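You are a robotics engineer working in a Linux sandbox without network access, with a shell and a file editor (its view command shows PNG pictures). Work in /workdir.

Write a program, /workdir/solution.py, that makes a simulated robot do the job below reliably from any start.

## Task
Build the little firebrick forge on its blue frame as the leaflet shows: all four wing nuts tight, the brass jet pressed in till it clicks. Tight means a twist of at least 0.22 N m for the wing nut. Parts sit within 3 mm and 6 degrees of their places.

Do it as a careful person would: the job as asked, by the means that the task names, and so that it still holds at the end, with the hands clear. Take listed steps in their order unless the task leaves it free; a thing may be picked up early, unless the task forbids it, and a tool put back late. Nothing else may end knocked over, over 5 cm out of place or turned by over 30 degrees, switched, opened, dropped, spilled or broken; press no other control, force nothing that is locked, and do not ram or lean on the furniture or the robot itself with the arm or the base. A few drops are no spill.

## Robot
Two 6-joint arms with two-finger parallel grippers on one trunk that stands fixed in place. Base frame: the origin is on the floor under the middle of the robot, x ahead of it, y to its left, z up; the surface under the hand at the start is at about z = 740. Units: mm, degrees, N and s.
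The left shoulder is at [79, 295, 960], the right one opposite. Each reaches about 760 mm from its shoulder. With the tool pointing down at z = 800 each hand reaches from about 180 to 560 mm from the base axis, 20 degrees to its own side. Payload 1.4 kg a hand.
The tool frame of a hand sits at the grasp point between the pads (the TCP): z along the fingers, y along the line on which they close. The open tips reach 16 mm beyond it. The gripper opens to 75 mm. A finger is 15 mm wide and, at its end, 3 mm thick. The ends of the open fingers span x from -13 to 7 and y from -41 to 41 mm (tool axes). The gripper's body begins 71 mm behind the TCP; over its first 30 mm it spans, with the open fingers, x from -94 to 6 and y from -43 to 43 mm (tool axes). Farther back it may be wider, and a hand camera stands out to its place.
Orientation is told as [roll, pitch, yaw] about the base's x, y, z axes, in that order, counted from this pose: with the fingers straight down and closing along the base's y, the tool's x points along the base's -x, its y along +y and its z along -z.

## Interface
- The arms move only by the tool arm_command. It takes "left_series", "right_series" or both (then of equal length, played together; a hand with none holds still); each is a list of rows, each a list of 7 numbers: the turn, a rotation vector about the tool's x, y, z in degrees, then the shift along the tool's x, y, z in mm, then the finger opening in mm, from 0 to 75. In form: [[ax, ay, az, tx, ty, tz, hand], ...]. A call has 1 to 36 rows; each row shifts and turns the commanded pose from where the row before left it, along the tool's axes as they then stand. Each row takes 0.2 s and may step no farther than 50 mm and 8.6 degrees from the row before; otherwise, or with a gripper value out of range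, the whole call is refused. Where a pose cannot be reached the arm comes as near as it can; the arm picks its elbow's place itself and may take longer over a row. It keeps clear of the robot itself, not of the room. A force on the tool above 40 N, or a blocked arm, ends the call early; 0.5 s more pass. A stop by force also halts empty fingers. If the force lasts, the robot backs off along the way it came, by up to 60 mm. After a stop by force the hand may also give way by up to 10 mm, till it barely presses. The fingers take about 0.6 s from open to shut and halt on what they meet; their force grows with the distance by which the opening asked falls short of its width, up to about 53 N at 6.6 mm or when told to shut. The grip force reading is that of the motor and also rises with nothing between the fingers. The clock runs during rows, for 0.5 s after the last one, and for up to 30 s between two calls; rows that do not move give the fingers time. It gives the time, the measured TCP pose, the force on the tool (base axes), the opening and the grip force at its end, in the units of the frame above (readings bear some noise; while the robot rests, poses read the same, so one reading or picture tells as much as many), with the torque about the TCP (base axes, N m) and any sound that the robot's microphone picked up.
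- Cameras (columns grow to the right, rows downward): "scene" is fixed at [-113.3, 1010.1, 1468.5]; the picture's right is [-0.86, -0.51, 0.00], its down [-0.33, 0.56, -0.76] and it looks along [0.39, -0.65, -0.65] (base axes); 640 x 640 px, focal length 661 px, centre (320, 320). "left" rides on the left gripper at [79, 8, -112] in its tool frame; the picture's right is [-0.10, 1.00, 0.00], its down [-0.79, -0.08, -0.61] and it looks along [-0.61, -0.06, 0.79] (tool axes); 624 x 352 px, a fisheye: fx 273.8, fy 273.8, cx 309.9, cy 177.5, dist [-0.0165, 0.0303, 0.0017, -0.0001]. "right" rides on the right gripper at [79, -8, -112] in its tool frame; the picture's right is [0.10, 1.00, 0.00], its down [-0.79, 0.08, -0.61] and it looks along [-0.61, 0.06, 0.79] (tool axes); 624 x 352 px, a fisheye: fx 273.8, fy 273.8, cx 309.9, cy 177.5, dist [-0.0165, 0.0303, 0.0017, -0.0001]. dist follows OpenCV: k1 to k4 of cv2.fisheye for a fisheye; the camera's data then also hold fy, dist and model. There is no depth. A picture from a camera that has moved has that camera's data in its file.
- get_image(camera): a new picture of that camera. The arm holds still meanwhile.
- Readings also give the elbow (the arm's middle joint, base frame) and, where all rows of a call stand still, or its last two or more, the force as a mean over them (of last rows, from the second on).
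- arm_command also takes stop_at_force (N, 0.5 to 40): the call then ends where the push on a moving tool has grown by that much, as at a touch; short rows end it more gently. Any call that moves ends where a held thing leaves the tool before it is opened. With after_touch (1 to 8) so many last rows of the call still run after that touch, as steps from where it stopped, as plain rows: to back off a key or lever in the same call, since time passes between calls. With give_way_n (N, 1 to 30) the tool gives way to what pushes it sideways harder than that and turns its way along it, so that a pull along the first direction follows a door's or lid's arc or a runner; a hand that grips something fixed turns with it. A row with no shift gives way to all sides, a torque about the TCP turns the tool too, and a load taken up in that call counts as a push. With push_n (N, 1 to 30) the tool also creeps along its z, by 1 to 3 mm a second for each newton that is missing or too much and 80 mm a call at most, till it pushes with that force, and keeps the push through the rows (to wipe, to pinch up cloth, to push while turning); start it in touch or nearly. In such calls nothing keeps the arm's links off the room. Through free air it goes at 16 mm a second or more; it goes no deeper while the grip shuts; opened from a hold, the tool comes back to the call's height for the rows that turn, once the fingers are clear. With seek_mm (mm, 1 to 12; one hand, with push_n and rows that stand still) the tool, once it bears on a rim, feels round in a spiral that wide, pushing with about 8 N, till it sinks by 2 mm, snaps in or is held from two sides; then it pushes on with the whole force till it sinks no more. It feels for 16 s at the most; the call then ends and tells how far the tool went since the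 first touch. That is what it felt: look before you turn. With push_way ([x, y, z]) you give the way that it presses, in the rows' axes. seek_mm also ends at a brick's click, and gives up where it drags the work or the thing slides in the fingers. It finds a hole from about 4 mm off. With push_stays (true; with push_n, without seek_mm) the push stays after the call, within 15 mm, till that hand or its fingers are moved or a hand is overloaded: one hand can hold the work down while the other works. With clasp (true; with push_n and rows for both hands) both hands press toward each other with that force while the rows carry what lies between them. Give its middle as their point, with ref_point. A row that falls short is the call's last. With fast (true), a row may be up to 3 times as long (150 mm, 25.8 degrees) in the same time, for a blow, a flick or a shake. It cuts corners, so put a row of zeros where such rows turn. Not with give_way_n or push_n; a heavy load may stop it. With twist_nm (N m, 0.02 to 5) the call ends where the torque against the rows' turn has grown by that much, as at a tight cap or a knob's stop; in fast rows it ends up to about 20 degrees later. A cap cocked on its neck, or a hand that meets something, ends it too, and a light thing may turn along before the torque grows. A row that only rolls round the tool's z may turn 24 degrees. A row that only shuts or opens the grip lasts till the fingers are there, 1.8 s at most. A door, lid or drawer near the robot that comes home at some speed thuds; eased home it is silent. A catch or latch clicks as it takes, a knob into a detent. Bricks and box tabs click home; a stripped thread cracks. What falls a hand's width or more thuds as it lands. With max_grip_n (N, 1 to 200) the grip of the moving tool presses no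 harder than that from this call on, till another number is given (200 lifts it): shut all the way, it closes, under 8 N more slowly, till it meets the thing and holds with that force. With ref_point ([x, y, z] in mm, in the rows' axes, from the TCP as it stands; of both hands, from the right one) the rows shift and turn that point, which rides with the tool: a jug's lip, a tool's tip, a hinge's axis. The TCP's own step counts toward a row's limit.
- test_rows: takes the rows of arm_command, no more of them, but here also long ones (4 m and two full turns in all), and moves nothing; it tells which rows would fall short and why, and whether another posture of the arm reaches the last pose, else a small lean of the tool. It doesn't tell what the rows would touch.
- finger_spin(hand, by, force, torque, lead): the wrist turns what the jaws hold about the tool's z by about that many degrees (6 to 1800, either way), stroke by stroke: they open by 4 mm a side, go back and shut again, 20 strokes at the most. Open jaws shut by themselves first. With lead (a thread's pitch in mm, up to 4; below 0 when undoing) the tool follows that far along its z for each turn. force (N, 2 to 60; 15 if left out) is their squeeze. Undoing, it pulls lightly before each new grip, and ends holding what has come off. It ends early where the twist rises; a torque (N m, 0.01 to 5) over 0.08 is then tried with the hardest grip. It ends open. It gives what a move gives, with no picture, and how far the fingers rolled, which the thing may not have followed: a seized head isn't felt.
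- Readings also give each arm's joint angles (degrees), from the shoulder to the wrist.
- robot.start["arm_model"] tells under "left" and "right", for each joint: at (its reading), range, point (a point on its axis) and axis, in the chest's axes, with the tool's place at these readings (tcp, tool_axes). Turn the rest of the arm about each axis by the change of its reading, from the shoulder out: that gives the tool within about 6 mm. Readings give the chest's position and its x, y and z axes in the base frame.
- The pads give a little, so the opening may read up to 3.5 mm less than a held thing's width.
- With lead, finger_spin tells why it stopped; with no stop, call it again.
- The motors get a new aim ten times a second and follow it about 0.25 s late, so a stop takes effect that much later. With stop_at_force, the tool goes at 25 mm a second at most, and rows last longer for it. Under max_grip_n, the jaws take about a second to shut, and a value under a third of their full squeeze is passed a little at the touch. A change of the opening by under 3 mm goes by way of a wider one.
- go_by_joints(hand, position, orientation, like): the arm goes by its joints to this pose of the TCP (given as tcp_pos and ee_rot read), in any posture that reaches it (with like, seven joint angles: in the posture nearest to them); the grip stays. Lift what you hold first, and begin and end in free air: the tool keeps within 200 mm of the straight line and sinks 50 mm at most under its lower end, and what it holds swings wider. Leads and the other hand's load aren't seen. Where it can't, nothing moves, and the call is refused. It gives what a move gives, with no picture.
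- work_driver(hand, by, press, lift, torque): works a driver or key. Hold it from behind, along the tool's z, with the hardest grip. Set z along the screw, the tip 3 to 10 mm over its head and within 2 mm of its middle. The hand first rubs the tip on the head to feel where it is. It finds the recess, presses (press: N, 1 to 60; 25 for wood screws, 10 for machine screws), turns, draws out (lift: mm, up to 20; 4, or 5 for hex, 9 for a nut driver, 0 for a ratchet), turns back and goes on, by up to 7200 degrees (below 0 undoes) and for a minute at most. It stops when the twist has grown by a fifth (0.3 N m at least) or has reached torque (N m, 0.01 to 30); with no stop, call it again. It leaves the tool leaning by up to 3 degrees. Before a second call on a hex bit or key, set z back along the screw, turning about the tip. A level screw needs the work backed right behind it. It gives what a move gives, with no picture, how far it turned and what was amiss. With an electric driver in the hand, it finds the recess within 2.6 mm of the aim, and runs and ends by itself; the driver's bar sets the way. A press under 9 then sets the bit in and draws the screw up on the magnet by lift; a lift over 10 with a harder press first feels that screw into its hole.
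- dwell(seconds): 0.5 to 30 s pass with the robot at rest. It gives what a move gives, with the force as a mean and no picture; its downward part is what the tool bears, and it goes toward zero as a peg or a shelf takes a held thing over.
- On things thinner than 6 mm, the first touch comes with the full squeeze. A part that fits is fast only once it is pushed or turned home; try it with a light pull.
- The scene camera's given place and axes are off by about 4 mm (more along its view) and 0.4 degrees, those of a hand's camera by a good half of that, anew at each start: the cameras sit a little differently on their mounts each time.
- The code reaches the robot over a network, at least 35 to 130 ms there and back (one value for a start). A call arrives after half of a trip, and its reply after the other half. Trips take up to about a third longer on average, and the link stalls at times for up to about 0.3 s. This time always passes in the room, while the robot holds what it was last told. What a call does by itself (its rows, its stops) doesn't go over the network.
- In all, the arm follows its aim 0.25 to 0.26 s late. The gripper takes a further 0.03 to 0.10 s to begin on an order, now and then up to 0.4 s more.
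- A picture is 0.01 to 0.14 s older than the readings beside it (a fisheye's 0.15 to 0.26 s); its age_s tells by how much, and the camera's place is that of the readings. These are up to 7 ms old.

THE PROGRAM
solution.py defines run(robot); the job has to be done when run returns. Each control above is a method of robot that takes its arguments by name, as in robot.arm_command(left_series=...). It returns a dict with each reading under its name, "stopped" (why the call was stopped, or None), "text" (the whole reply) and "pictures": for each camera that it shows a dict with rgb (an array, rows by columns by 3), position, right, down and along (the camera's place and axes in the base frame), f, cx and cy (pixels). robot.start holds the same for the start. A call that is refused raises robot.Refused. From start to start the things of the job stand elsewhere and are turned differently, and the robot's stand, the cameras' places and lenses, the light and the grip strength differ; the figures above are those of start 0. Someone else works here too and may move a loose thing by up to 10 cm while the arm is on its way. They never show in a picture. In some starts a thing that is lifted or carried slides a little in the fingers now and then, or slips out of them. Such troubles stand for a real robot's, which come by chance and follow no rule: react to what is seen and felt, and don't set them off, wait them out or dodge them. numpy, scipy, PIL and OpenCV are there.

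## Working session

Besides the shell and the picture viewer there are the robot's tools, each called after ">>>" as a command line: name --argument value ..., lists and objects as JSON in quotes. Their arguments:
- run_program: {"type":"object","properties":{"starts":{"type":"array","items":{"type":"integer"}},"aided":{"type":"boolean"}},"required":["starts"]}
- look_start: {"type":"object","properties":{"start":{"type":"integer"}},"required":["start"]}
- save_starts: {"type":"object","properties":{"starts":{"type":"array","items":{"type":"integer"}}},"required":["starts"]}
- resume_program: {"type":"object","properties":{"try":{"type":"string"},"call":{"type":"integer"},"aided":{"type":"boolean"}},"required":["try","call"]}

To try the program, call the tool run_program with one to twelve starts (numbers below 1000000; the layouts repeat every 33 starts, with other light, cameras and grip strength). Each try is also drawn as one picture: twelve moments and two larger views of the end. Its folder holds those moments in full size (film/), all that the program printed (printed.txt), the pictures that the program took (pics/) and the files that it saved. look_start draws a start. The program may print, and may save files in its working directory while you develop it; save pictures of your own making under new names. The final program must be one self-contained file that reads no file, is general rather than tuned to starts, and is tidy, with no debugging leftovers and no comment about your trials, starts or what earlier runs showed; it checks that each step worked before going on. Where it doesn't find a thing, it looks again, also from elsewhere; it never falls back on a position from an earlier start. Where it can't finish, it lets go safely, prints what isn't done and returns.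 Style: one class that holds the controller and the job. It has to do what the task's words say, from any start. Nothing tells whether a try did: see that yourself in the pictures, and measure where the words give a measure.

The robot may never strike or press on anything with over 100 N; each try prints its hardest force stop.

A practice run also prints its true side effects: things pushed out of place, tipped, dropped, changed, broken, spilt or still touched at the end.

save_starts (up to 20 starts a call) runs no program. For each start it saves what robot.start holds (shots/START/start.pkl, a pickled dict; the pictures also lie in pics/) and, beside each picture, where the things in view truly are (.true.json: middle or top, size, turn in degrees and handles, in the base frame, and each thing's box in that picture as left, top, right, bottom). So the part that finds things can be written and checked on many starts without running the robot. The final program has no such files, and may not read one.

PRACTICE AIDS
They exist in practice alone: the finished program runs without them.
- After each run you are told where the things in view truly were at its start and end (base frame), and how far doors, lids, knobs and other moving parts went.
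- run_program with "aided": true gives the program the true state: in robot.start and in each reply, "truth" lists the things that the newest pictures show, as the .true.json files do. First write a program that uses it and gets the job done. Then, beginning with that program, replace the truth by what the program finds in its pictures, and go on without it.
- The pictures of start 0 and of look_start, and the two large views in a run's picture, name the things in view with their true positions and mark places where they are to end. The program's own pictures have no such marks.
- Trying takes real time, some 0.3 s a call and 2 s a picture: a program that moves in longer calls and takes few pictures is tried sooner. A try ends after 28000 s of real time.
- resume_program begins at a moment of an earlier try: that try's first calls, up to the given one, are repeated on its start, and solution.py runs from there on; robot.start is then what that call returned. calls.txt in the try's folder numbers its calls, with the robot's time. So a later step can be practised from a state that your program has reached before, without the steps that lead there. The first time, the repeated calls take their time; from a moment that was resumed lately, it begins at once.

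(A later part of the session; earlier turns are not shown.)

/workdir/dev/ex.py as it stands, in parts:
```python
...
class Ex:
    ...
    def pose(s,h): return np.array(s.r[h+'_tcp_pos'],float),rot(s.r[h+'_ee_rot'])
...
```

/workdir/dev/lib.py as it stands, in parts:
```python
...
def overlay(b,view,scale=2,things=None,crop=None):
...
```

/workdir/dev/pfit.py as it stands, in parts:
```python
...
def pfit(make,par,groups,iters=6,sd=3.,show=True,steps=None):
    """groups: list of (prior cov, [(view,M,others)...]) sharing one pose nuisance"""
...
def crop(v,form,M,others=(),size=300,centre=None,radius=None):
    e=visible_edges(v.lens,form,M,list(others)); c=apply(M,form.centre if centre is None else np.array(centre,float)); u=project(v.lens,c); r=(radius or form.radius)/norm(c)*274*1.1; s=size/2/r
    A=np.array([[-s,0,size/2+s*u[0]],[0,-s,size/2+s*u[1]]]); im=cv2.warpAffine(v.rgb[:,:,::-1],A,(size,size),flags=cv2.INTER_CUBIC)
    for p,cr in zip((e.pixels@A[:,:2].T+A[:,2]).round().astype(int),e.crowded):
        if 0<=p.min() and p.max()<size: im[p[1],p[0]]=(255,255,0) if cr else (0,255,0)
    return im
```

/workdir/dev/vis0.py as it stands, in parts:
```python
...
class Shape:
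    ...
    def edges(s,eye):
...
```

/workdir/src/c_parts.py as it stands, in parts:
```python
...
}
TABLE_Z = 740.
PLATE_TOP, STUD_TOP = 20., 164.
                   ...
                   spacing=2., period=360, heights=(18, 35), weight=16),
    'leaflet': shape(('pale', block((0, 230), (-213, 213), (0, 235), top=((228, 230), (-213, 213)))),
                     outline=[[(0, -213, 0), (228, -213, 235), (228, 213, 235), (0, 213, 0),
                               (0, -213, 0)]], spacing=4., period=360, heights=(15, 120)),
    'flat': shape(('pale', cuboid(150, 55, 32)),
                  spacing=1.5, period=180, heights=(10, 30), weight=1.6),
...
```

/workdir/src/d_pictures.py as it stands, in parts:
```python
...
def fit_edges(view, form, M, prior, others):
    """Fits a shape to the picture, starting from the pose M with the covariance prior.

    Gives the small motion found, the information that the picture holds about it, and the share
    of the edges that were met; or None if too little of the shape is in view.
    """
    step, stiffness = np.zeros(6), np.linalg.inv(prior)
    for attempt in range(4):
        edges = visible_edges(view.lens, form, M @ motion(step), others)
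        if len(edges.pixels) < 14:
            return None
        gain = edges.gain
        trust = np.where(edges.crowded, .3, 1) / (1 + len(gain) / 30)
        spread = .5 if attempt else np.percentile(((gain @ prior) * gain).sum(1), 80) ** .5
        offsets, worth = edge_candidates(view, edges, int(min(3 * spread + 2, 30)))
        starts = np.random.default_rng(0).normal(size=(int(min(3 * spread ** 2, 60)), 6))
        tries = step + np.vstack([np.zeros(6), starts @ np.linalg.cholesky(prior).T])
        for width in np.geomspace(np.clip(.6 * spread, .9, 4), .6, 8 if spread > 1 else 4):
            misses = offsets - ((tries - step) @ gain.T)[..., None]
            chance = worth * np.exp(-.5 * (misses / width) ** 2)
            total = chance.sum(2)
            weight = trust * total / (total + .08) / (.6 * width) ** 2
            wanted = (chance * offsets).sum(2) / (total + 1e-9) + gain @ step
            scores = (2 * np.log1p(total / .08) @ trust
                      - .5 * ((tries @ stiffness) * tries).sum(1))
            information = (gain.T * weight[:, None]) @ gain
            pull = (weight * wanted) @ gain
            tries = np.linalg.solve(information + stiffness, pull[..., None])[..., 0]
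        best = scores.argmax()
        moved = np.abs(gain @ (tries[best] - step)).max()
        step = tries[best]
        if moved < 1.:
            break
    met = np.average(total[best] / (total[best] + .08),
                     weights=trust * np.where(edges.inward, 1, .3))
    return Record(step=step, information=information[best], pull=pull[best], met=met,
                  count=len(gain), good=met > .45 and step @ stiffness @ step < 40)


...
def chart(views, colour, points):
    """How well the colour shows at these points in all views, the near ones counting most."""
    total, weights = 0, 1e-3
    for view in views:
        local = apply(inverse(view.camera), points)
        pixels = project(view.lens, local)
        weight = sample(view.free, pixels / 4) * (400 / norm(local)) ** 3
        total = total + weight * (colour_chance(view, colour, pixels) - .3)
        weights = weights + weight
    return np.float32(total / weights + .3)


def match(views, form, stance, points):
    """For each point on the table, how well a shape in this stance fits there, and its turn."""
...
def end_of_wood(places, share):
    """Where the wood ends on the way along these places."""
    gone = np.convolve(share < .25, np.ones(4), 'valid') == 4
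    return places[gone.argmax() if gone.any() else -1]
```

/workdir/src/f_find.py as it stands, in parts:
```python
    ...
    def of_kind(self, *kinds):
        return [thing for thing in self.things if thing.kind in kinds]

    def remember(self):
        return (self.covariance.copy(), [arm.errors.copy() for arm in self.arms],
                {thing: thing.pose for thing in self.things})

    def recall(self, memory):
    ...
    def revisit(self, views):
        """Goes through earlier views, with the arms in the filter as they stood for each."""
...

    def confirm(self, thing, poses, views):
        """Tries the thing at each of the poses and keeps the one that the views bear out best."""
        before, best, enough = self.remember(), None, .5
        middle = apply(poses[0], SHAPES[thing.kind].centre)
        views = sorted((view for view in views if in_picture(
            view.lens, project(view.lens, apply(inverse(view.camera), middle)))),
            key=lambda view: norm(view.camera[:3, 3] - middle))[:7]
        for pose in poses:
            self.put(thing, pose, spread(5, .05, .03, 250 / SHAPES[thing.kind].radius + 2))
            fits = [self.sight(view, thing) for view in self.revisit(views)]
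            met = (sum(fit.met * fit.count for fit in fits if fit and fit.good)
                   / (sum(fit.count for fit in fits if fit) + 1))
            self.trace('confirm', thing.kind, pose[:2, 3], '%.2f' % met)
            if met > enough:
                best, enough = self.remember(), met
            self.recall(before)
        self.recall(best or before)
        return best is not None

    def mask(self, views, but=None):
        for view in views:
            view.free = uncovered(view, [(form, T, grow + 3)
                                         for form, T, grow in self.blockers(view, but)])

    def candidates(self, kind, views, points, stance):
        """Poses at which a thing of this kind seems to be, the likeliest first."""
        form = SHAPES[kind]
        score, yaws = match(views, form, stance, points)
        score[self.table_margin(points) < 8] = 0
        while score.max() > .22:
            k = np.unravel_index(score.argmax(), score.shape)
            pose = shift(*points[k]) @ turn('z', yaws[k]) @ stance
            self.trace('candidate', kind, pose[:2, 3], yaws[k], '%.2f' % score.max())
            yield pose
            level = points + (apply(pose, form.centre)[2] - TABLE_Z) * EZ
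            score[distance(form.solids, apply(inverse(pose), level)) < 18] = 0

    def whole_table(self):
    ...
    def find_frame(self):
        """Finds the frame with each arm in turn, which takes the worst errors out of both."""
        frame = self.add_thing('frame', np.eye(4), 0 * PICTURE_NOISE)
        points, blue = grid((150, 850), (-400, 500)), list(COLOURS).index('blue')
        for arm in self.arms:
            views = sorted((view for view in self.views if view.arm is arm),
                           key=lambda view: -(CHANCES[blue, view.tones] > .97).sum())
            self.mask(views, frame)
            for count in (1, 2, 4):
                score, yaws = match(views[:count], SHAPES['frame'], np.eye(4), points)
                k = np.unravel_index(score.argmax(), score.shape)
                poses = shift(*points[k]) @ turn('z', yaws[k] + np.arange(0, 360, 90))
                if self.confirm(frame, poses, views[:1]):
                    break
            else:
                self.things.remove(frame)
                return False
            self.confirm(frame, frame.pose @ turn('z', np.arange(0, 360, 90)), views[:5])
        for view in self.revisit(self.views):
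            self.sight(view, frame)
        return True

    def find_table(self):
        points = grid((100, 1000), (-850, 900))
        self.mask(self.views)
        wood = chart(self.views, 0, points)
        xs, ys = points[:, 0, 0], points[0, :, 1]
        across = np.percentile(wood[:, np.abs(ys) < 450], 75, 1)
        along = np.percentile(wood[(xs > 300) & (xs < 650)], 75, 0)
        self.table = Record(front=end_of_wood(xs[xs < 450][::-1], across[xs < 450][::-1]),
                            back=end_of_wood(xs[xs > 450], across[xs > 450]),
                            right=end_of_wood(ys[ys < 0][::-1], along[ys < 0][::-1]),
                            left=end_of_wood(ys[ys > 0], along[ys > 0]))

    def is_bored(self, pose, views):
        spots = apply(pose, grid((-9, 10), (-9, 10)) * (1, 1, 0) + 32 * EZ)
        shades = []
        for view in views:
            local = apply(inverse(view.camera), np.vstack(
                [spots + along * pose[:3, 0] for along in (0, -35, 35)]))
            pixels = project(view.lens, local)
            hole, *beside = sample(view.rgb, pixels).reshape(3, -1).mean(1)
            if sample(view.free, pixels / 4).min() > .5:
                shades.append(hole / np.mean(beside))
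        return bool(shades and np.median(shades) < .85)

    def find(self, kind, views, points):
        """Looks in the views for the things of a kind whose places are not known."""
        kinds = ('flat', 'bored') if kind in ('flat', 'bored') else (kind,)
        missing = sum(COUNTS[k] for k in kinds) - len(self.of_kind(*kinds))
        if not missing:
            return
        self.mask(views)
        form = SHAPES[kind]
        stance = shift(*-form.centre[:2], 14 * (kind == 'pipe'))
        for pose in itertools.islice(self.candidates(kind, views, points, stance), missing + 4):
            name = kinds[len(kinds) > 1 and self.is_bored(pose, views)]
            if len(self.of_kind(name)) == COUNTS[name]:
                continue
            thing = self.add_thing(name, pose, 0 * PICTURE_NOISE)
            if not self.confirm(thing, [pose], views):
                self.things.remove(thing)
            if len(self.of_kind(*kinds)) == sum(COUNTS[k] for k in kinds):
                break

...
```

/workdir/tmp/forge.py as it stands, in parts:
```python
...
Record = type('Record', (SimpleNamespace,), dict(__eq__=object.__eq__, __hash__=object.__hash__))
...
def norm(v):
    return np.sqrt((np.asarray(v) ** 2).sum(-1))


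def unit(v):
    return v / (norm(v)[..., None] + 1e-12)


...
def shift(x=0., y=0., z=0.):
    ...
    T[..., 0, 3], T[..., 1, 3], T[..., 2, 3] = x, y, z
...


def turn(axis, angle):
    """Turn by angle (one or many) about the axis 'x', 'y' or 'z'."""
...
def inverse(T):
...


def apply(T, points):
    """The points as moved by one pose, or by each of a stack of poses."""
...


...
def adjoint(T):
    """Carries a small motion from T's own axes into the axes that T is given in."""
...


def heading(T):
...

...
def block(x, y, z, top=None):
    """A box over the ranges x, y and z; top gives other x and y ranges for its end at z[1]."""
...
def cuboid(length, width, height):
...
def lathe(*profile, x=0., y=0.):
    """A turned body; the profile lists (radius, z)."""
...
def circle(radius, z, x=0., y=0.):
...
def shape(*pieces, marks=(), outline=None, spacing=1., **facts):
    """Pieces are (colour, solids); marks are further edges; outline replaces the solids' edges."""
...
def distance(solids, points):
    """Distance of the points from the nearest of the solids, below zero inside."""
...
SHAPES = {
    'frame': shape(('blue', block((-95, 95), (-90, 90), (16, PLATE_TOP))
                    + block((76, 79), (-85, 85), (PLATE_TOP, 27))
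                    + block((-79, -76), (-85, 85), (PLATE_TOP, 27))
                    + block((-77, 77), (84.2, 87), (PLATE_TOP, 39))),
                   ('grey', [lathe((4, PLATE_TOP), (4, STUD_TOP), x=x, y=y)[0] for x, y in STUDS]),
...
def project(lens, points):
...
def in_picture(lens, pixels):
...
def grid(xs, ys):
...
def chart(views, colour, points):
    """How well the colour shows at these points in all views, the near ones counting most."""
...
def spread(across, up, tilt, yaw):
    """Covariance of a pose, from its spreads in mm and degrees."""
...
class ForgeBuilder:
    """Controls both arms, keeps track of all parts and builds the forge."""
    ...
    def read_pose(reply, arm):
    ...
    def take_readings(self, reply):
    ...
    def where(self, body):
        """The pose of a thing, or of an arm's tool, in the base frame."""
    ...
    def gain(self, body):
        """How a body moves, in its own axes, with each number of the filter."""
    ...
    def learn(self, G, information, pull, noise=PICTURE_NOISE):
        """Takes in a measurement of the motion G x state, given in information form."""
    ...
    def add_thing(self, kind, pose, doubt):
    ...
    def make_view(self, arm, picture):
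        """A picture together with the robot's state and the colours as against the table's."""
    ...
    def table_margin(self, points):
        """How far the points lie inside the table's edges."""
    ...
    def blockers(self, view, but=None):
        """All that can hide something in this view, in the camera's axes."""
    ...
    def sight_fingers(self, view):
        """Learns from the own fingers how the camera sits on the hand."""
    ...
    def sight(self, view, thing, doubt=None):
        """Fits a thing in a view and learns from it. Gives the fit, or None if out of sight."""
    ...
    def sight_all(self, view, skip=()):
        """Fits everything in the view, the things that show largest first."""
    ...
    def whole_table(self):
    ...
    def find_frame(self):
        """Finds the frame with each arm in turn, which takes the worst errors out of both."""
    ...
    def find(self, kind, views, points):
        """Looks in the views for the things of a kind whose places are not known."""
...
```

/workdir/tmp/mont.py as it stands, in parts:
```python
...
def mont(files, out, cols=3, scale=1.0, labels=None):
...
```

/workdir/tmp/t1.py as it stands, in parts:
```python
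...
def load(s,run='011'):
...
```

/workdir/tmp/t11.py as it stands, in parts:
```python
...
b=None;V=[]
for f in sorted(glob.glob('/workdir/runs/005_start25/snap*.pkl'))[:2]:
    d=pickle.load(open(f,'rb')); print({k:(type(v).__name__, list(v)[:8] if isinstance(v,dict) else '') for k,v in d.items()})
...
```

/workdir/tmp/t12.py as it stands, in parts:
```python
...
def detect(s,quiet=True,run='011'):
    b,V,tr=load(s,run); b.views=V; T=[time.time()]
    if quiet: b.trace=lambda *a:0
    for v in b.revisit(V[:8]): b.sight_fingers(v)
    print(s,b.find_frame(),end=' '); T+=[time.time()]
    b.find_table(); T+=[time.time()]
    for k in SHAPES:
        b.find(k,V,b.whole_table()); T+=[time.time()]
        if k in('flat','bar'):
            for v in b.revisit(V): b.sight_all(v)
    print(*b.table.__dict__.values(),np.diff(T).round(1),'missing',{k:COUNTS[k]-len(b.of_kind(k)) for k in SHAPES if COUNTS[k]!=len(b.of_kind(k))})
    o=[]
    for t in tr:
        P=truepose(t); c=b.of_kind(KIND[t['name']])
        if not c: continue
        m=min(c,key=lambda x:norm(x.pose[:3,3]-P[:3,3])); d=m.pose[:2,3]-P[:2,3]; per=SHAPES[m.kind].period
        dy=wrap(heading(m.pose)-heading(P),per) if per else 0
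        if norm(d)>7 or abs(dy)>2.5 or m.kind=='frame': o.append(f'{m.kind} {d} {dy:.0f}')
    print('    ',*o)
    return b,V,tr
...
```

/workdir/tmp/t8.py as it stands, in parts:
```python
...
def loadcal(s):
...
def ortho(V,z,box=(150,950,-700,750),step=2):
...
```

```bash
cd /workdir; python - <<'E'
p='src/f_find.py'; s=open(p).read()
s=s.replace('''            self.put(thing, pose, spread(5, .05, .03, 250 / SHAPES[thing.kind].radius + 2))
            fits = [self.sight(view, thing) for view in self.revisit(views)]
            met = (sum(fit.met * fit.count for fit in fits if fit and fit.good)
                   / (sum(fit.count for fit in fits if fit) + 1))
''','''            fits = []
            for view in self.revisit(views):
                if not fits:
                    self.put_as_seen(view, thing, pose)
                fits.append(self.sight(view, thing))
            met = ((sum(fit.met * fit.count for fit in fits if fit and fit.good) + 30 * belief)
                   / (sum(fit.count for fit in fits if fit) + 30))
''')
s=s.replace('''    def confirm(self, thing, poses, views):''','''    def put_as_seen(self, view, thing, pose):
        """Takes a thing to be about where it shows in the view, wherever that truly is."""
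        self.put(thing, pose, spread(60, .05, .03, 250 / SHAPES[thing.kind].radius + 2))
        camera, G = self.camera(view.arm)
        M = inverse(camera) @ pose
        ray = unit(inverse(M)[:3, 3])
        self.learn(self.gain(thing) - adjoint(inverse(M)) @ G,
                   np.pad(np.eye(3) - np.outer(ray, ray), (0, 3))
                   / (2 + SHAPES[thing.kind].radius / 40) ** 2, np.zeros(6))

    def confirm(self, thing, poses, views, belief=0.):''')
s=s.replace("            yield pose\n","            yield pose, score.max()\n")
s=s.replace("        for pose in itertools.islice(self.candidates(kind, views, points, stance), missing + 4):","        for pose, score in itertools.islice(self.candidates(kind, views, points, stance),\n                                            missing + 4):")
s=s.replace("self.confirm(thing, [pose], views)","self.confirm(thing, [pose], views, 1.25 * score)")
s=s.replace("        score[self.table_margin(points) < 8] = 0\n","""        score[self.table_margin(points) < 8] = 0

        def rule_out(form, pose, margin):
            level = points + (apply(pose, form.middles[0])[2] - TABLE_Z) * EZ
            score[distance(form.solids[:1], apply(inverse(pose), level)) < margin] = 0

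        for thing in self.things:
            rule_out(SHAPES[thing.kind], self.where(thing), 5)
""")
s=s.replace('''            level = points + (apply(pose, form.centre)[2] - TABLE_Z) * EZ
            score[distance(form.solids, apply(inverse(pose), level)) < 18] = 0
''','''            rule_out(form, pose, 18)
''')
a=s.index("        across = np.percentile(wood"); b=s.index("    def is_bored")
s=s[:a]+'''        across = np.percentile(wood[:, np.abs(ys) < 450], 75, 1)
        front, back = (end_of_wood(xs[k], across[k]) for k in (np.s_[120::-1], np.s_[120:]))
        along = np.percentile(wood[(xs > front + 6) & (xs < 650)], 96, 0)
        right, left = (end_of_wood(ys[k], along[k]) for k in (np.s_[280::-1], np.s_[280:]))
        self.table = Record(front=front, back=back, right=right, left=left)

'''+s[b:]
open(p,'w').write(s)
p='src/d_pictures.py'; s=open(p).read()
s=s.replace("total, weights = 0, 1e-3","total, weights = 0, .03").replace("len(edges.pixels) < 14","len(edges.pixels) < 12")
open(p,'w').write(s)
E
cd tmp; python t7.py; cat > t13.py <<'E'
from t8 import *
b,V,tr=loadcal(6)
V=[v for v in V if v.arm.hand=='left']
ims=[ortho(V,z,(480,960,100,740),1.6) for z in (0,100,200,235)]
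mont(ims,'m.png',4)
E
python t13.py
```

```text
(no output)
```

View /workdir/tmp/m.png

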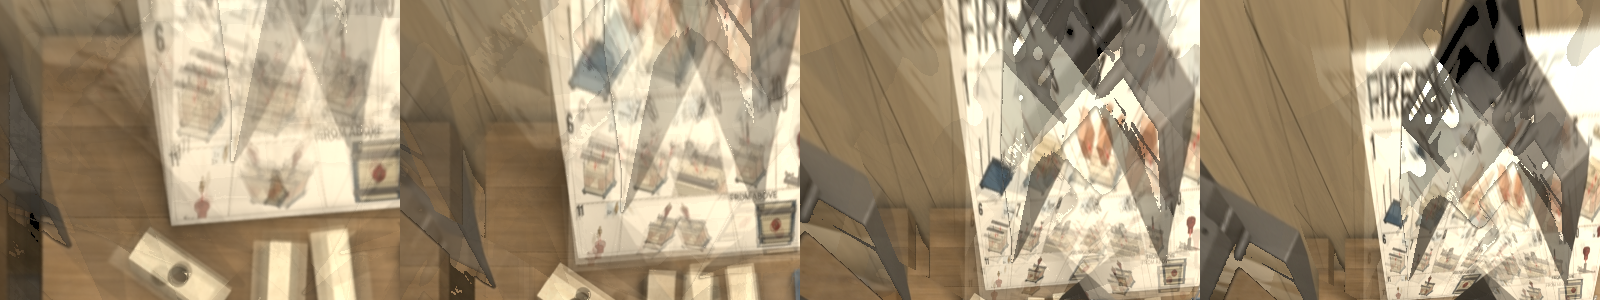

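```bash
cd /workdir; python - <<'E'
p='src/f_find.py'; s=open(p).read()
s=s.replace('''    def is_bored(self''','''    def find_leaflet(self):
        """Finds the sloping board by its rim, which is pale on its inner side only."""
        form, pale = SHAPES['leaflet'], list(COLOURS).index('pale')
        rim = form.edges[::10, :3]
        inward = 12 * unit(np.cross(form.edges[::10, 3:6], EX - EZ))
        x, y, yaw = np.mgrid[480:self.table.back - 150:10, -300:650:12, -15:16:5].reshape(3, -1)
        poses = shift(x, y, TABLE_Z) @ turn('z', yaw)
        score = (chart(self.views, pale, apply(poses, rim + inward))
                 - .7 * chart(self.views, pale, apply(poses, rim - inward))).mean(1)
        leaflet = self.add_thing('leaflet', poses[score.argmax()], spread(15, .05, .03, 4))
        self.confirm(leaflet, poses[np.argsort(-score)[:3]], self.views)

    def is_bored(self''')
open(p,'w').write(s)
E
cd tmp; cat > t13.py <<'E'
from t8 import *
from pfit import *
G=[];ims=[]
for s in (0,1,4,6,11,24):
    b,V,tr=loadcal(s); b.views=V; b.find_table(); t0=time.time(); b.find_leaflet(); print(b.table,time.time()-t0); L=b.of_kind('leaflet')[0]
    for v in sorted(V,key=lambda v:norm(v.camera[:3,3]-L.pose[:3,3]))[:8]:
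        M=inverse(v.camera)@L.pose; G.append((s,v,M,b.blockers(v,L)))
    ims.append(overlay(b,V[4],1,[L]))
pickle.dump(G,open('leaf.pkl','wb'))
mont(ims,'m.png',3,.8)
E
python t13.py
```

```text
confirm leaflet [590. 384.] 0.63
confirm leaflet [590. 396.] 0.64
confirm leaflet [600. 396.] 0.64
Record(front=np.float64(175.0), back=np.float64(916.0), right=np.float64(-484.0), left=np.float64(899.0)) 3.606874704360962
confirm leaflet [710. 216.] 0.51
confirm leaflet [720. 216.] 0.50
confirm leaflet [720. 216.] 0.51
Record(front=np.float64(223.0), back=np.float64(997.0), right=np.float64(-682.0), left=np.float64(899.0)) 3.9372944831848145
confirm leaflet [710. 228.] 0.57
confirm leaflet [710. 228.] 0.57
confirm leaflet [710. 240.] 0.57
Record(front=np.float64(223.0), back=np.float64(997.0), right=np.float64(-637.0), left=np.float64(899.0)) 3.988844156265259
confirm leaflet [610. 252.] 0.60
confirm leaflet [620. 252.] 0.60
confirm leaflet [610. 264.] 0.61
Record(front=np.float64(175.0), back=np.float64(913.0), right=np.float64(-637.0), left=np.float64(899.0)) 3.5973498821258545
confirm leaflet [740. 336.] 0.57
confirm leaflet [740. 348.] 0.57
confirm leaflet [730. 336.] 0.57
Record(front=np.float64(268.0), back=np.float64(997.0), right=np.float64(-634.0), left=np.float64(899.0)) 4.476873874664307
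confirm leaflet [750. 276.] 0.62
confirm leaflet [740. 288.] 0.64
confirm leaflet [750. 288.] 0.62
Record(front=np.float64(268.0), back=np.float64(997.0), right=np.float64(-634.0), left=np.float64(899.0)) 4.812429904937744
```

View /workdir/tmp/m.png

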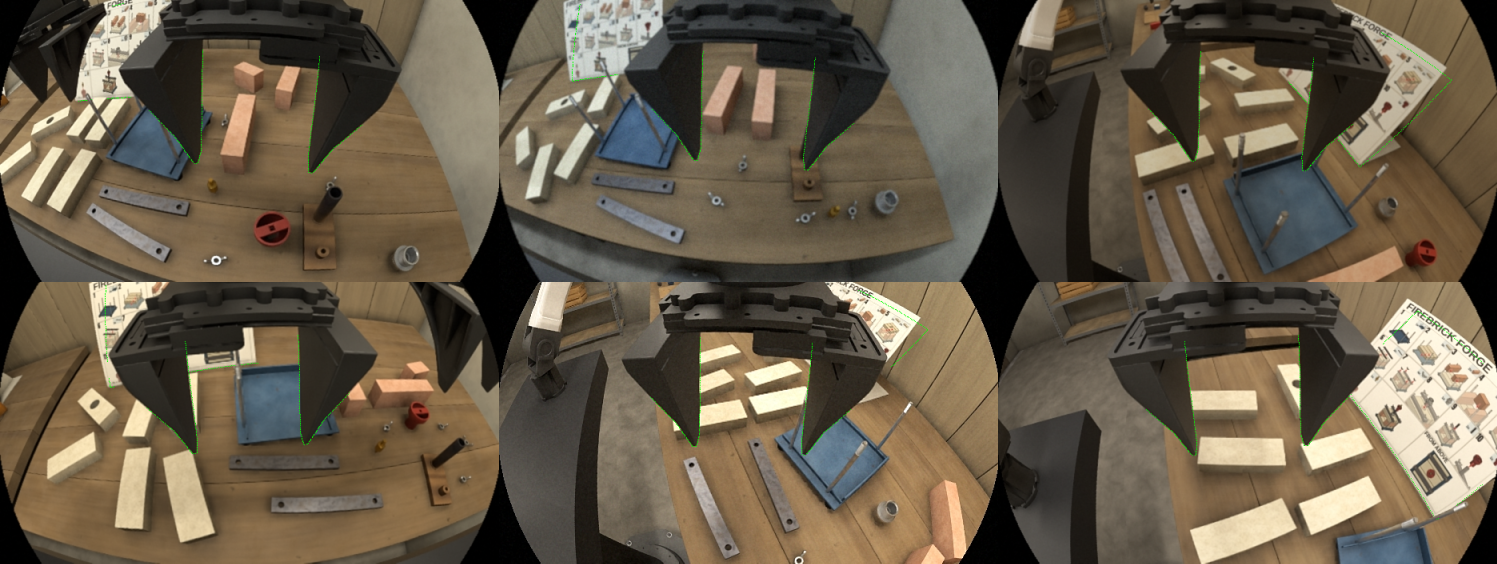

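```bash
cd /workdir/tmp; cat > t14.py <<'E'
from t8 import *
from pfit import *
from scipy.optimize import minimize
G=pickle.load(open('leaf.pkl','rb'))
def mk(w,d,h,z0): return shape(('pale', block((0, d+2), (-w, w), (0, h), top=((d, d+2), (-w, w)))),outline=[[(0, -w, z0), (d, -w, h), (d, w, h), (0, w, z0),(0, -w, z0)]], spacing=4.)
groups=[]
for s in (0,1,4,6,11,24):
    g=[x for x in G if x[0]==s]; V=[x[1] for x in g]; P=V[0].camera@g[0][2]
    t=np.linspace(.03,.97,25)[:,None]
    def cost(p,e):
        w,d,h=p[3:]; c=np.array([(0,-w,0),(d,-w,h),(d,w,h),(0,w,0),(0,-w,0)]); rim=np.vstack([a+t*(b-a) for a,b in zip(c,c[1:])]); inw=np.vstack([np.tile(unit(np.cross(b-a,EX-EZ)),(25,1)) for a,b in zip(c,c[1:])])
        T=P@shift(p[0],p[1])@turn('z',p[2]/4); k=np.linspace(.2,1,5)[:,None,None]*e
        return -(chart(V,1,apply(T,rim+k*inw))-chart(V,1,apply(T,rim-k*inw))).mean()
    p=np.array([0,0,0,213,160,240.])
    for e in (25,10):
        r=minimize(cost,p,args=(e,),method='Nelder-Mead',options=dict(initial_simplex=np.vstack([p,p+e*np.eye(6)]),maxfev=300)); p=r.x
    print(s,p,r.fun)
    T=P@shift(p[0],p[1])@turn('z',p[2]/4)
    groups+=[(spread(3,3,.1,.1),[(x[1],inverse(x[1].camera)@T,x[3])]) for x in g]
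pfit(mk,dict(w=p[3],d=p[4],h=p[5],z0=0),groups,sd=10)
E
python t14.py
```

```text
0 [ -4.19   2.13  -0.72 212.73 153.18 269.66] -0.7240290641784668
1 [ -2.75   2.57   4.81 214.7  157.05 273.14] -0.5399860739707947
4 [ -3.36   0.78  -0.8  213.58 166.74 238.26] -0.5820441842079163
6 [ -1.91   6.4    0.54 214.61 156.67 267.81] -0.6768096685409546
11 [ -5.63  -2.48  -0.87 216.55 143.86 248.94] -0.573400616645813
24 [ -7.04   6.3    0.12 214.29 140.88 246.36] -0.5179317593574524
n 41 rms 0.22 met 0.84 w=211.00(0.26) d=136.61(0.30) h=243.14(0.52) z0=4.69(0.64)
```

```bash
cd /workdir/tmp; sed -i 's/pfit(mk,dict(w=p\[3\],d=p\[4\],h=p\[5\],z0=0)/pfit(mk,dict(w=211,d=152,h=268,z0=4)/' t14.py; python t14.py | tail -1
```

```text
n 41 rms 0.13 met 0.88 w=211.30(0.26) d=151.12(0.32) h=266.76(0.52) z0=4.70(0.64)
```

```bash
cd /workdir; python - <<'E'
p='src/c_parts.py'; s=open(p).read()
a=s.index("    'leaflet': shape"); b=s.index("    'flat': shape")
s=s[:a]+"""    'leaflet': shape(('pale', block((-3, 154), (-212, 212), (0, 267), ((151, 154), (-212, 212)))),
                     outline=[[(0, -211.3, 4.7), (151, -211.3, 266.8), (151, 211.3, 266.8),
                               (0, 211.3, 4.7), (0, -211.3, 4.7)]], spacing=4., period=360),
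""".replace("(-3, 154), (-212, 212), (0, 267), ((151, 154), (-212, 212))","(-2.6, 154), (-211, 211), (0, 266.8), ((151.1, 154), (-211, 211))")+s[b:]
s=s.replace("TABLE_Z = 740.","TABLE_Z, TABLE_DEPTH, TABLE_LENGTH = 740., 710., 1310.")
open(p,'w').write(s)
p='src/f_find.py'; s=open(p).read()
a=s.index("        points = grid((100, 1000), (-850, 900))"); b=s.index("    def find_leaflet")
s=s[:a]+'''        """Finds the table's front edge, and its right end, where a wall stands."""
        points = grid((100, 650), (-850, 400))[::-1, ::-1]
        self.mask(self.views)
        wood = chart(self.views, 0, points)
        xs, ys = points[:, 0, 0], points[0, :, 1]
        front = end_of_wood(xs[xs < 450], np.percentile(wood[xs < 450][:, ys > -450], 75, 1))
        right = end_of_wood(ys[ys < -300], np.percentile(wood[xs > front][:, ys < -300], 75, 0))
        self.table = Record(front=front, back=front + TABLE_DEPTH,
                            right=right, left=right + TABLE_LENGTH)

'''+s[b:]
s=s.replace("rim = form.edges[::10, :3]","rim = form.edges[::16, :3]").replace("form.edges[::10, 3:6], EX - EZ","form.edges[::16, 3:6], 1.7 * EX - EZ").replace("480:self.table.back - 150:10, -300:650:12, -15:16:5","480:self.table.back - 150:12, -100:650:12, -10:11:5")
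open(p,'w').write(s)
E
cd tmp; sed -i 's/    for k in SHAPES:/    b.find_leaflet(); T+=[time.time()]\n    for k in list(SHAPES)[2:]:/' t12.py; (python t12.py 0 1 2 3 4 > o1.txt 2>&1 &  python t12.py 6 10 11 21 24 > o2.txt 2>&1; wait); cat o1.txt o2.txt
```

```text
0 True 175.0 885.0 -487.0 823.0 [4.  0.5 0.9 1.5 0.7 1.7 1.2 1.1 1.9 1.4 1.4 1.9 1.4 1.5] missing {}
     frame [-0.03 -0.34] -0
1 True 223.0 933.0 -685.0 625.0 [3.7 0.5 1.2 1.5 0.5 1.3 1.3 1.1 2.1 1.3 1.4 1.8 1.4 1.7] missing {}
     frame [-0.79  0.8 ] -0
2 True 175.0 885.0 -484.0 826.0 [4.  0.5 0.9 1.5 0.5 1.4 1.2 1.2 1.9 1.4 1.5 1.7 1.4 1.4] missing {}
     frame [-0.21  2.74] -0 nut [-1. -2.] -6
3 True 172.0 882.0 -538.0 772.0 [7.6 0.9 1.6 2.6 0.6 1.4 1.2 1.2 2.2 1.4 1.3 1.7 1.4 1.6] missing {}
     frame [ 1.89 -1.82] -1 nut [-3.   -4.03] -11
4 True 223.0 933.0 -634.0 676.0 [3.8 0.4 1.  1.4 0.5 1.3 1.1 1.1 1.8 1.2 1.2 1.5 1.2 1.3] missing {}
     frame [-2.35  0.57] -0
6 True 175.0 885.0 -637.0 673.0 [3.9 0.5 1.  1.6 0.6 1.7 1.4 1.3 2.3 1.5 1.7 2.5 1.6 1.6] missing {}
     frame [-1.99 -2.62] 0
10 True 274.0 984.0 -496.0 814.0 [4.5 0.5 1.2 2.2 2.8 1.6 1.4 1.3 2.  2.1 1.6 2.  1.4 1.9] missing {'flat': 5, 'bored': 1, 'nozzle': 1}
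     frame [ 8.55 -7.6 ] -1 long [  2.32 -15.2 ] -1 bar [18.86  7.43] -2 long [  4.15 -13.38] -2 bar [25.75  5.48] -2 short [-3.18 -7.82] -1 pipe [-0.49 -7.28] 0 bell [ -3.97 -13.07] 0 nut [  3. -11.] -4 nut [ -1. -11.] -3
11 True 268.0 978.0 -637.0 673.0 [4.4 0.5 1.4 1.7 0.5 1.6 1.7 1.6 2.5 1.7 2.  1.8 1.4 1.4] missing {}
     frame [-2.98 -1.65] -0 nut [-4.   -2.01] 3
21 True 271.0 981.0 -583.0 727.0 [4.2 0.5 1.4 2.1 0.8 1.4 1.2 1.3 2.2 1.3 1.3 1.6 1.2 1.3] missing {}
     frame [2.6  0.97] 0 nut [ 4. -1.] -85
24 True 268.0 978.0 -631.0 679.0 [3.6 0.5 1.2 1.5 0.5 1.3 1.1 1.  1.8 1.2 1.3 1.6 1.2 1.3] missing {}
     frame [-0.5   2.33] 0
```

```bash
cd /workdir/tmp; python t12.py 10 | head -32; python - <<'E'
from t8 import *
b,V,tr=loadcal(10)
for a in b.arms: print(a.errors.reshape(5,6)[:4])
E
```

```text
confirm frame [606. 200.] 0.00
confirm frame [606. 200.] 0.50
confirm frame [606. 200.] 0.00
confirm frame [606. 200.] 0.55
confirm frame [602.33 200.75] 0.24
confirm frame [602.33 200.75] 0.08
confirm frame [602.33 200.75] 0.13
confirm frame [602.33 200.75] 0.07
confirm frame [522. 161.] 0.47
confirm frame [522. 161.] 0.62
confirm frame [522. 161.] 0.46
confirm frame [522. 161.] 0.75
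confirm frame [529.04 176.46] 0.78
confirm frame [529.04 176.46] 0.26
confirm frame [529.04 176.46] 0.72
confirm frame [529.04 176.46] 0.27
10 True confirm leaflet [816. 500.] 0.30
confirm leaflet [816. 512.] 0.30
confirm leaflet [816. 512.] 0.30
candidate flat [427. 437.] 0.0 0.57
confirm flat [427. 437.] 0.13
candidate flat [466. 599.] 60.0 0.54
confirm flat [466. 599.] 0.24
candidate flat [433. 344.] 0.0 0.53
confirm flat [433. 344.] 0.27
candidate flat [631. 470.] 170.0 0.44
confirm flat [631. 470.] 0.11
candidate flat [601. 602.] 90.0 0.44
confirm flat [601. 602.] 0.02
candidate flat [640. 350.] 10.0 0.41
confirm flat [640. 350.] 0.18
candidate flat [889. 275.] 0.0 0.40
[[ 1.34  0.01  0.2  -0.3  -0.11 -3.77]
 [ 0.    0.05  0.05  0.53  0.98  0.9 ]
 [-1.23 -3.    0.04  0.   -0.03  0.  ]
 [ 0.49 -0.5  -2.6   0.    0.   -0.  ]]
[[ -1.06   0.74   0.28  -3.44  -0.65   0.76]
 [  0.     0.03   0.02   0.35   1.24   0.9 ]
 [-17.26   0.8    8.92  -0.    -0.01   0.  ]
 [  0.85   1.26   3.03   0.     0.     0.  ]]
```

```bash
cd /workdir; python - <<'E'
p='src/d_pictures.py'; s=open(p).read()
s=s.replace("int(min(3 * spread ** 2, 60))","int(min(5 * spread ** 2, 150))")
s=s.replace('''            information = (gain.T * weight[:, None]) @ gain
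            pull = (weight * wanted) @ gain
            tries = np.linalg.solve(information + stiffness, pull[..., None])[..., 0]
        best = scores.argmax()
        moved = np.abs(gain @ (tries[best] - step)).max()
        step = tries[best]
''','''            best = np.argsort(-scores)[:int(.65 * len(scores)) + 2]
            information = (gain.T * weight[best, None]) @ gain
            pull = (weight * wanted)[best] @ gain
            tries = np.linalg.solve(information + stiffness, pull[..., None])[..., 0]
        moved = np.abs(gain @ (tries[0] - step)).max()
        step = tries[0]
''')
s=s.replace("total[best] / (total[best] + .08),","(total / (total + .08))[best[0]],").replace("information=information[best], pull=pull[best]","information=information[0], pull=pull[0]")
open(p,'w').write(s)
p='src/f_find.py'; s=open(p).read()
s=s.replace("        return best is not None\n","        return enough if best else 0\n")
a=s.index("            for count in (1, 2, 4):"); b=s.index("        for view in self.revisit(self.views):\n            self.sight(view, frame)")
s=s[:a]+'''            before, tries = self.remember(), []
            for count, wrist in itertools.product((1, 3), (0, 1.2, -1.2, 2.2, -2.2)):
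                self.recall(before)
                arm.errors += wrist * ERROR_CAUSES[:, 3]
                placed = list(self.revisit(views[:5]))
                score, yaws = match(placed[:count], SHAPES['frame'], np.eye(4), points)
                k = np.unravel_index(score.argmax(), score.shape)
                poses = shift(*points[k]) @ turn('z', yaws[k] + np.arange(0, 360, 90))
                tries.append((self.confirm(frame, poses, placed), self.remember()))
                if tries[-1][0] > .74:
                    break
            met, best = max(tries, key=lambda found: found[0])
            if not met:
                self.things.remove(frame)
                return False
            self.recall(best)
'''+s[b:]
open(p,'w').write(s)
E
cd tmp; (python t12.py 0 1 2 3 4 > o1.txt 2>&1 &  python t12.py 6 10 11 21 24 > o2.txt 2>&1; wait); cat o1.txt o2.txt
```

```text
0 True 175.0 885.0 -487.0 823.0 [4.2 0.5 1.2 2.  0.8 1.7 1.5 1.5 2.6 1.7 1.7 1.8 1.3 1.3] missing {}
     frame [ 0.93 -1.22] -0
1 True 220.0 930.0 -682.0 628.0 [15.1  0.4  1.   1.9  1.6  1.2  1.2  1.3  2.   1.2  1.2  1.5  1.2  1.2] missing {}
     frame [2.66 6.43] -0 flat [-5.99  7.65] 1 flat [4.56 8.28] -0 flat [-0.41  7.01] 1 flat [1.75 7.64] 0 flat [-1.08  9.26] 0 bored [0.82 8.92] 1 long [4.1  6.12] 1 short [6.63 5.84] -0
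2 True 175.0 885.0 -484.0 826.0 [3.2 0.4 0.8 1.3 0.5 1.1 1.  1.  1.6 1.  1.1 1.3 1.1 1.1] missing {}
     frame [-0.44  3.39] -0 flat [-4.53  6.18] -0 bored [-3.12  6.63] 1 nut [-1.  1.] -6
3 True 172.0 882.0 -538.0 772.0 [4.7 0.4 0.7 1.3 0.5 1.2 1.  1.  1.7 1.1 1.2 1.5 1.2 1.2] missing {}
     frame [ 2.75 -3.2 ] -1 nut [-3. -7.] -11
4 True 223.0 933.0 -634.0 676.0 [3.2 0.4 1.  1.3 0.4 1.1 1.  1.  1.7 1.1 1.1 1.5 1.1 1.2] missing {}
     frame [-2.53  0.77] -0
6 True 175.0 885.0 -637.0 673.0 [4.  0.7 1.4 2.2 0.8 2.  1.9 1.7 2.6 1.7 1.5 2.3 2.6 2. ] missing {}
     frame [-1.48 -2.48] 0
10 True 271.0 981.0 -490.0 820.0 [6.  0.5 1.1 1.5 0.5 1.2 1.1 1.2 2.  1.2 1.2 1.7 1.4 1.2] missing {}
     frame [-1.57 -0.09] 0 nut [-3. -2.] -4 nut [-1. -2.] -3
11 True 268.0 978.0 -637.0 673.0 [3.4 0.5 1.2 1.4 0.5 1.2 1.1 1.  1.8 1.2 1.3 1.6 1.2 1.2] missing {}
     frame [-2.76  0.05] -0 nut [-4. -2.] 3
21 True 271.0 981.0 -580.0 730.0 [3.3 0.4 1.  1.3 0.5 1.1 1.  1.  1.7 1.1 1.2 1.5 1.2 1.2] missing {}
     frame [-0.21  4.36] 1 flat [-4.12  7.11] 0 bored [-2.43  6.93] -0 nut [1. 2.] -85
24 True 268.0 978.0 -634.0 676.0 [12.3  0.4  1.1  1.4  0.5  1.2  1.1  1.   1.7  1.2  1.1  1.4  1.1  1.2] missing {}
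     frame [-1.09  2.6 ] 0 flat [-2.96  6.66] -0
```

```bash
cd /workdir
cd tmp; cat > t15.py <<'E'
from t8 import *
import glob
D=[pickle.load(open(f,'rb')) for f in sorted(glob.glob('/workdir/runs/005_start25/snap*.pkl'))]
st=pickle.load(open('/workdir/shots/25/start.pkl','rb'))
b=ForgeBuilder(Record(start=st)); V=[b.make_view(a,st['pictures'][a.hand]) for a in b.arms]
for d in D:
    for a in b.arms:
        a.aim=b.read_pose(d['r'],a)
        if a.hand==d['h']: a.aim=shift(*d['cmd'][0]); a.aim[:3,:3]=d['cmd'][1]
    b.take_readings(d['r']); a=b.arms[d['h']=='right']; V.append(b.make_view(a,d['g']['pictures'][a.hand]))
b.views=V
for v in b.revisit(V[:2]+V[-6:]): b.sight_fingers(v)
b.trace=lambda *a:0
print(b.find_frame()); b.find_table(); b.find_leaflet()
for k in list(SHAPES)[2:]:
    b.find(k,V,b.whole_table())
    if k in('flat','bar','nut'):
        for v in b.revisit(V): b.sight_all(v)
for t in b.things: print(t.kind,t.pose[:3,3],'%.0f'%heading(t.pose),end='; ')
b.robot=None; del b.trace
pickle.dump((b.__dict__,V,[]),open(f'/workdir/tmp/cal25.pkl','wb'))
from pfit import *
fr=b.of_kind('frame')[0]; ims=[]
for v in sorted(V,key=lambda v:norm(v.camera[:3,3]-fr.pose[:3,3])+400*(1-unit(apply(inverse(v.camera),fr.pose[:3,3]))[2]))[:6]:
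    ims.append(crop(v,SHAPES['frame'],inverse(v.camera)@fr.pose,b.blockers(v,fr),500,radius=125))
mont(ims,'m.png',3)
E
python t15.py
```

```text
True
frame [484.25  75.69 740.19] -90; leaflet [684.16 390.56 740.31] 1; flat [535.59 219.47 739.88] -3; flat [347.66 251.21 740.01] 2; bored [382.46 557.09 740.06] 162; flat [356.6  402.21 739.99] 11; flat [569.79 538.78 739.82] 147; flat [577.61 349.5  739.85] 165; long [708.9   42.86 739.78] 111; long [ 711.76 -204.19  739.86] 109; short [ 361.84 -387.41  739.96] 82; bar [268.99 104.81 740.13] 92; bar [341.1   44.27 740.13] 76; bell [ 572.66 -159.57  740.28] -1; nozzle [ 472.04 -346.32  740.09] -2; pipe [ 415.94 -193.63  754.19] -0; rest [ 386.63 -204.35  739.58] -159; jet [ 284.32 -148.94  740.1 ] 1; nut [398.73 -90.44 739.95] 72; nut [ 271.89 -101.92  739.95] 162; nut [531.04 -93.78 739.99] 138; nut [611.94  29.44 739.98] 138; 
```

View /workdir/tmp/m.png

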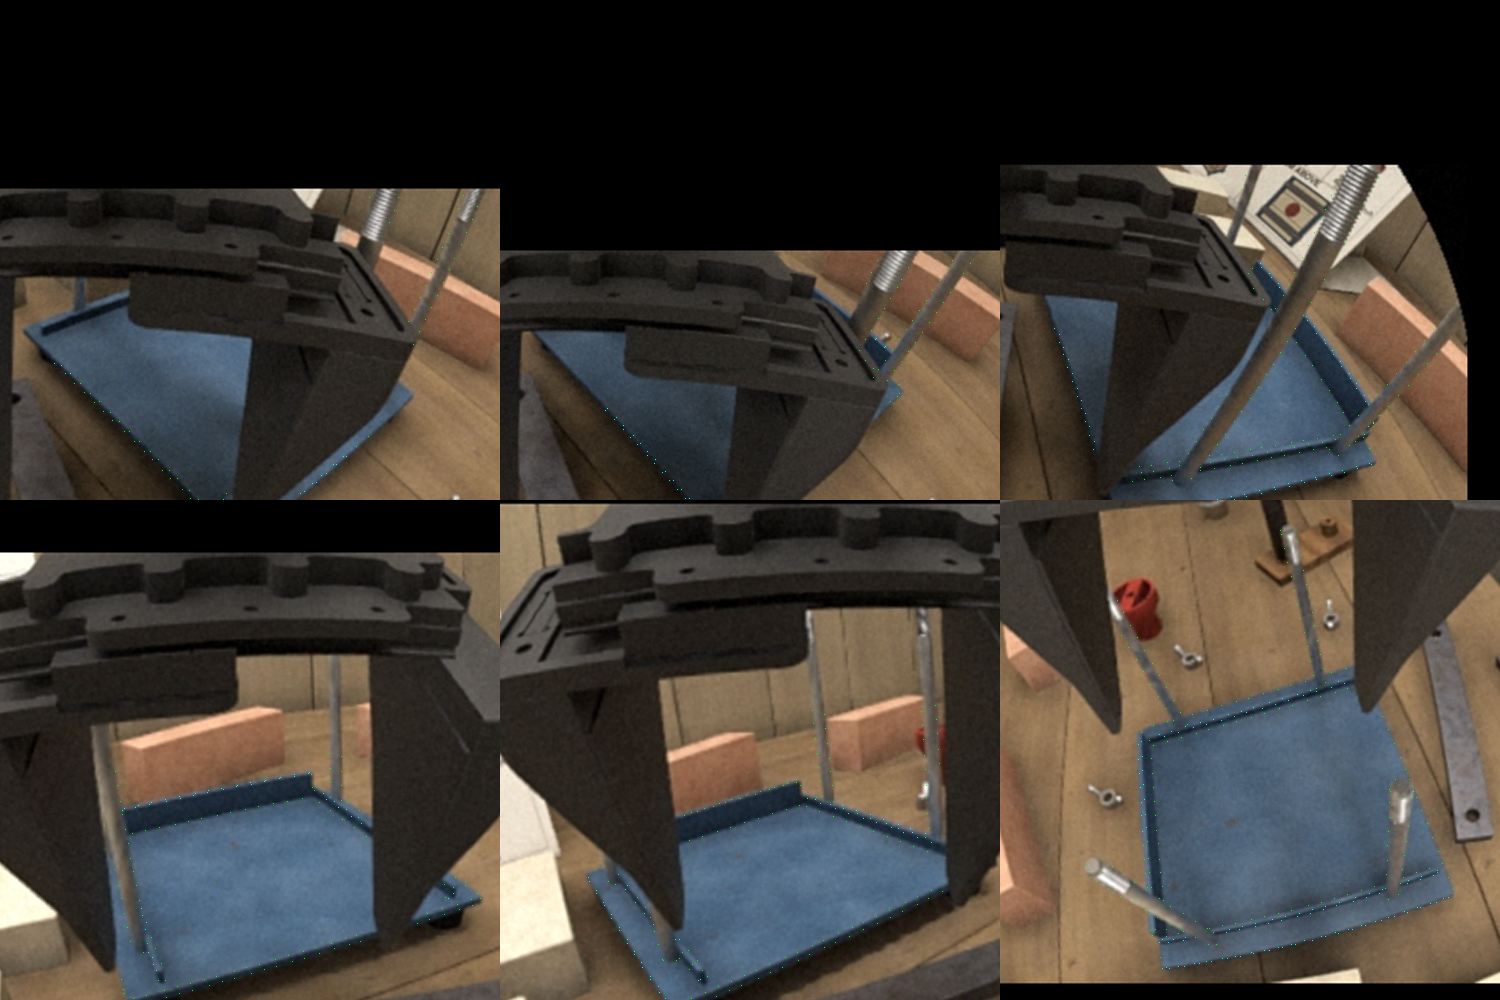

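```bash
cd /workdir/tmp; cat > t16.py <<'E'
from t8 import *
from pfit import *
D=[loadcal(s) for s in (25,0,4,6,11,24)]
def groups(kinds,n,maxd=600):
    G=[]
    for b,V,_ in D:
        for t in b.of_kind(*kinds):
            for v in V:
                M=inverse(v.camera)@t.pose; c=apply(M,SHAPES[t.kind].centre)
                if in_picture(v.lens,project(v.lens,c)) and norm(c)<maxd: G.append((norm(c),(np.diag(np.square([.5,.5,.4,.001,.001,.002])),[(v,M,b.blockers(v,t))])))
    G.sort(key=lambda g:g[0]); return [g[1] for g in G[:n]]
def frame(px,py,z0,z1,r0,r1,ry,rz,lx,l0,l1,lz,sx,sy,sr,st):
    return shape(('blue', block((-px, px), (-py, py), (z0, z1))+ block((r0,r1), (-ry, ry), (z1, rz))+ block((-r1, -r0), (-ry, ry), (z1, rz))+ block((-lx, lx), (l0, l1), (z1, lz))),('grey', [lathe((sr, z1), (sr, st), x=x*sx, y=y*sy)[0] for x in(1,-1) for y in (1,-1)]),spacing=2.)
if __name__=='__main__':
  pfit(frame,dict(px=95,py=90,z0=16,z1=20,r0=76,r1=79,ry=85,rz=27,lx=77,l0=84.2,l1=87,lz=39,sx=82,sy=55,sr=4,st=164),groups(['frame'],40),iters=4)
  for k,d in (('flat',(150,55,32)),('long',(165,38,57)),('short',(70,38,56))):
    pfit(lambda a,b,c:shape(('pale' if k=='flat' else 'orange',cuboid(a,b,c)),spacing=1.5),dict(zip('lwh',d)),groups([k],40))
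  pfit(lambda a,b,c,r:shape(('pale',cuboid(a,b,c)),marks=[circle(r,c)],spacing=1.5),dict(l=150,w=55,h=32,r=15.6),groups(['bored'],30))
  pfit(lambda a,b,c,r,x:shape(('grey',cuboid(a,b,c)),marks=[circle(r,c,x),circle(r,c,-x)],spacing=1.5),dict(l=194,w=25,h=10,r=5,x=82),groups(['bar'],30))
  pfit(lambda r0,z0,r1,z1,z2,ri:shape(('red', lathe((r0, 0), (r0, z0), (r1, z1), (r1, z2))),marks=[circle(ri, z2)]),dict(r0=15,z0=20,r1=24.5,z1=35,z2=50,ri=22),groups(['bell'],14))
  pfit(lambda r0,z0,r1,z1,r2,z2,ri:shape(('grey', lathe((r0, 0), (r0, z0), (r1, z0), (r1, z1),(r2,z1),(r2,z2))),marks=[circle(ri, z2)]),dict(r0=15,z0=25,r1=20,z1=28.4,r2=14,z2=46,ri=11.1),groups(['nozzle'],12))
  pfit(lambda r,h,ri:shape(('black', lathe((r, 0), (r, h))),marks=[circle(ri, h)]),dict(r=10.5,h=85,ri=7.5),groups(['pipe'],14))
  pfit(lambda r0,z0,r1,z1,r2,z2:shape(('brass', lathe((r0, 0), (r0, z0), (r1, z0), (r1, z1),(r2,z1),(r2,z2))),spacing=.7),dict(r0=3,z0=13.5,r1=7.3,z1=29,r2=3.7,z2=44),groups(['jet'],14))
  pfit(lambda r,h,ri:shape(('grey', lathe((r, 0), (r, h))),marks=[circle(ri, h)],spacing=.7),dict(r=7,h=9,ri=4),groups(['nut'],24))
  pfit(lambda l,w,h,r,z,x:shape(('teak',cuboid(l,w,h)+lathe((r,h),(r,z),x=x)+lathe((r,h),(r,z),x=-x))),dict(l=110,w=50,h=14,r=8,z=30,x=30),groups(['rest'],20))
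E
python t16.py
```

```text
n 40 rms 0.38 met 0.83 px=95.15(0.04) py=90.05(0.05) z0=15.78(0.15) z1=19.39(0.14) r0=77.99(0.05) r1=78.72(0.05) ry=86.05(0.12) rz=26.65(0.14) lx=77.73(0.17) l0=84.41(0.08) l1=84.99(0.11) lz=39.34(0.15) sx=82.02(0.03) sy=55.28(0.03) sr=3.67(0.01) st=164.09(0.12)
n 39 rms 0.20 met 0.85 l=150.32(0.06) w=54.58(0.03) h=31.61(0.07)
n 37 rms 0.28 met 0.82 l=165.14(0.06) w=37.46(0.03) h=56.76(0.04)
n 37 rms 0.29 met 0.81 l=69.57(0.05) w=37.45(0.04) h=55.26(0.06)
n 29 rms 0.21 met 0.84 l=150.82(0.08) w=55.17(0.05) h=31.22(0.06) r=15.54(0.04)
n 30 rms 0.30 met 0.85 l=194.71(0.11) w=24.48(0.02) h=10.04(0.04) r=5.15(0.02) x=82.04(0.06)
n 13 rms 0.35 met 0.78 r0=14.85(0.04) z0=21.04(0.09) r1=24.96(0.03) z1=36.06(0.08) z2=50.35(0.07) ri=22.01(0.03)
n 12 rms 0.53 met 0.65 r0=14.57(0.06) z0=26.09(0.12) r1=20.22(0.03) z1=29.86(0.11) r2=14.05(0.02) z2=47.39(0.11) ri=11.63(0.03)
n 13 rms 0.38 met 0.74 r=10.60(0.01) h=84.93(0.08) ri=7.84(0.02)
n 14 rms 0.49 met 0.78 r0=2.69(0.08) z0=12.33(0.19) r1=7.61(0.02) z1=28.60(0.17) r2=3.26(0.02) z2=42.64(0.16)
n 23 rms 0.33 met 0.78 r=6.82(0.01) h=9.58(0.05) ri=4.30(0.02)
n 20 rms 0.29 met 0.78 l=109.41(0.08) w=49.31(0.04) h=12.04(0.06) r=8.90(0.02) z=28.55(0.08) x=29.98(0.04)
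```

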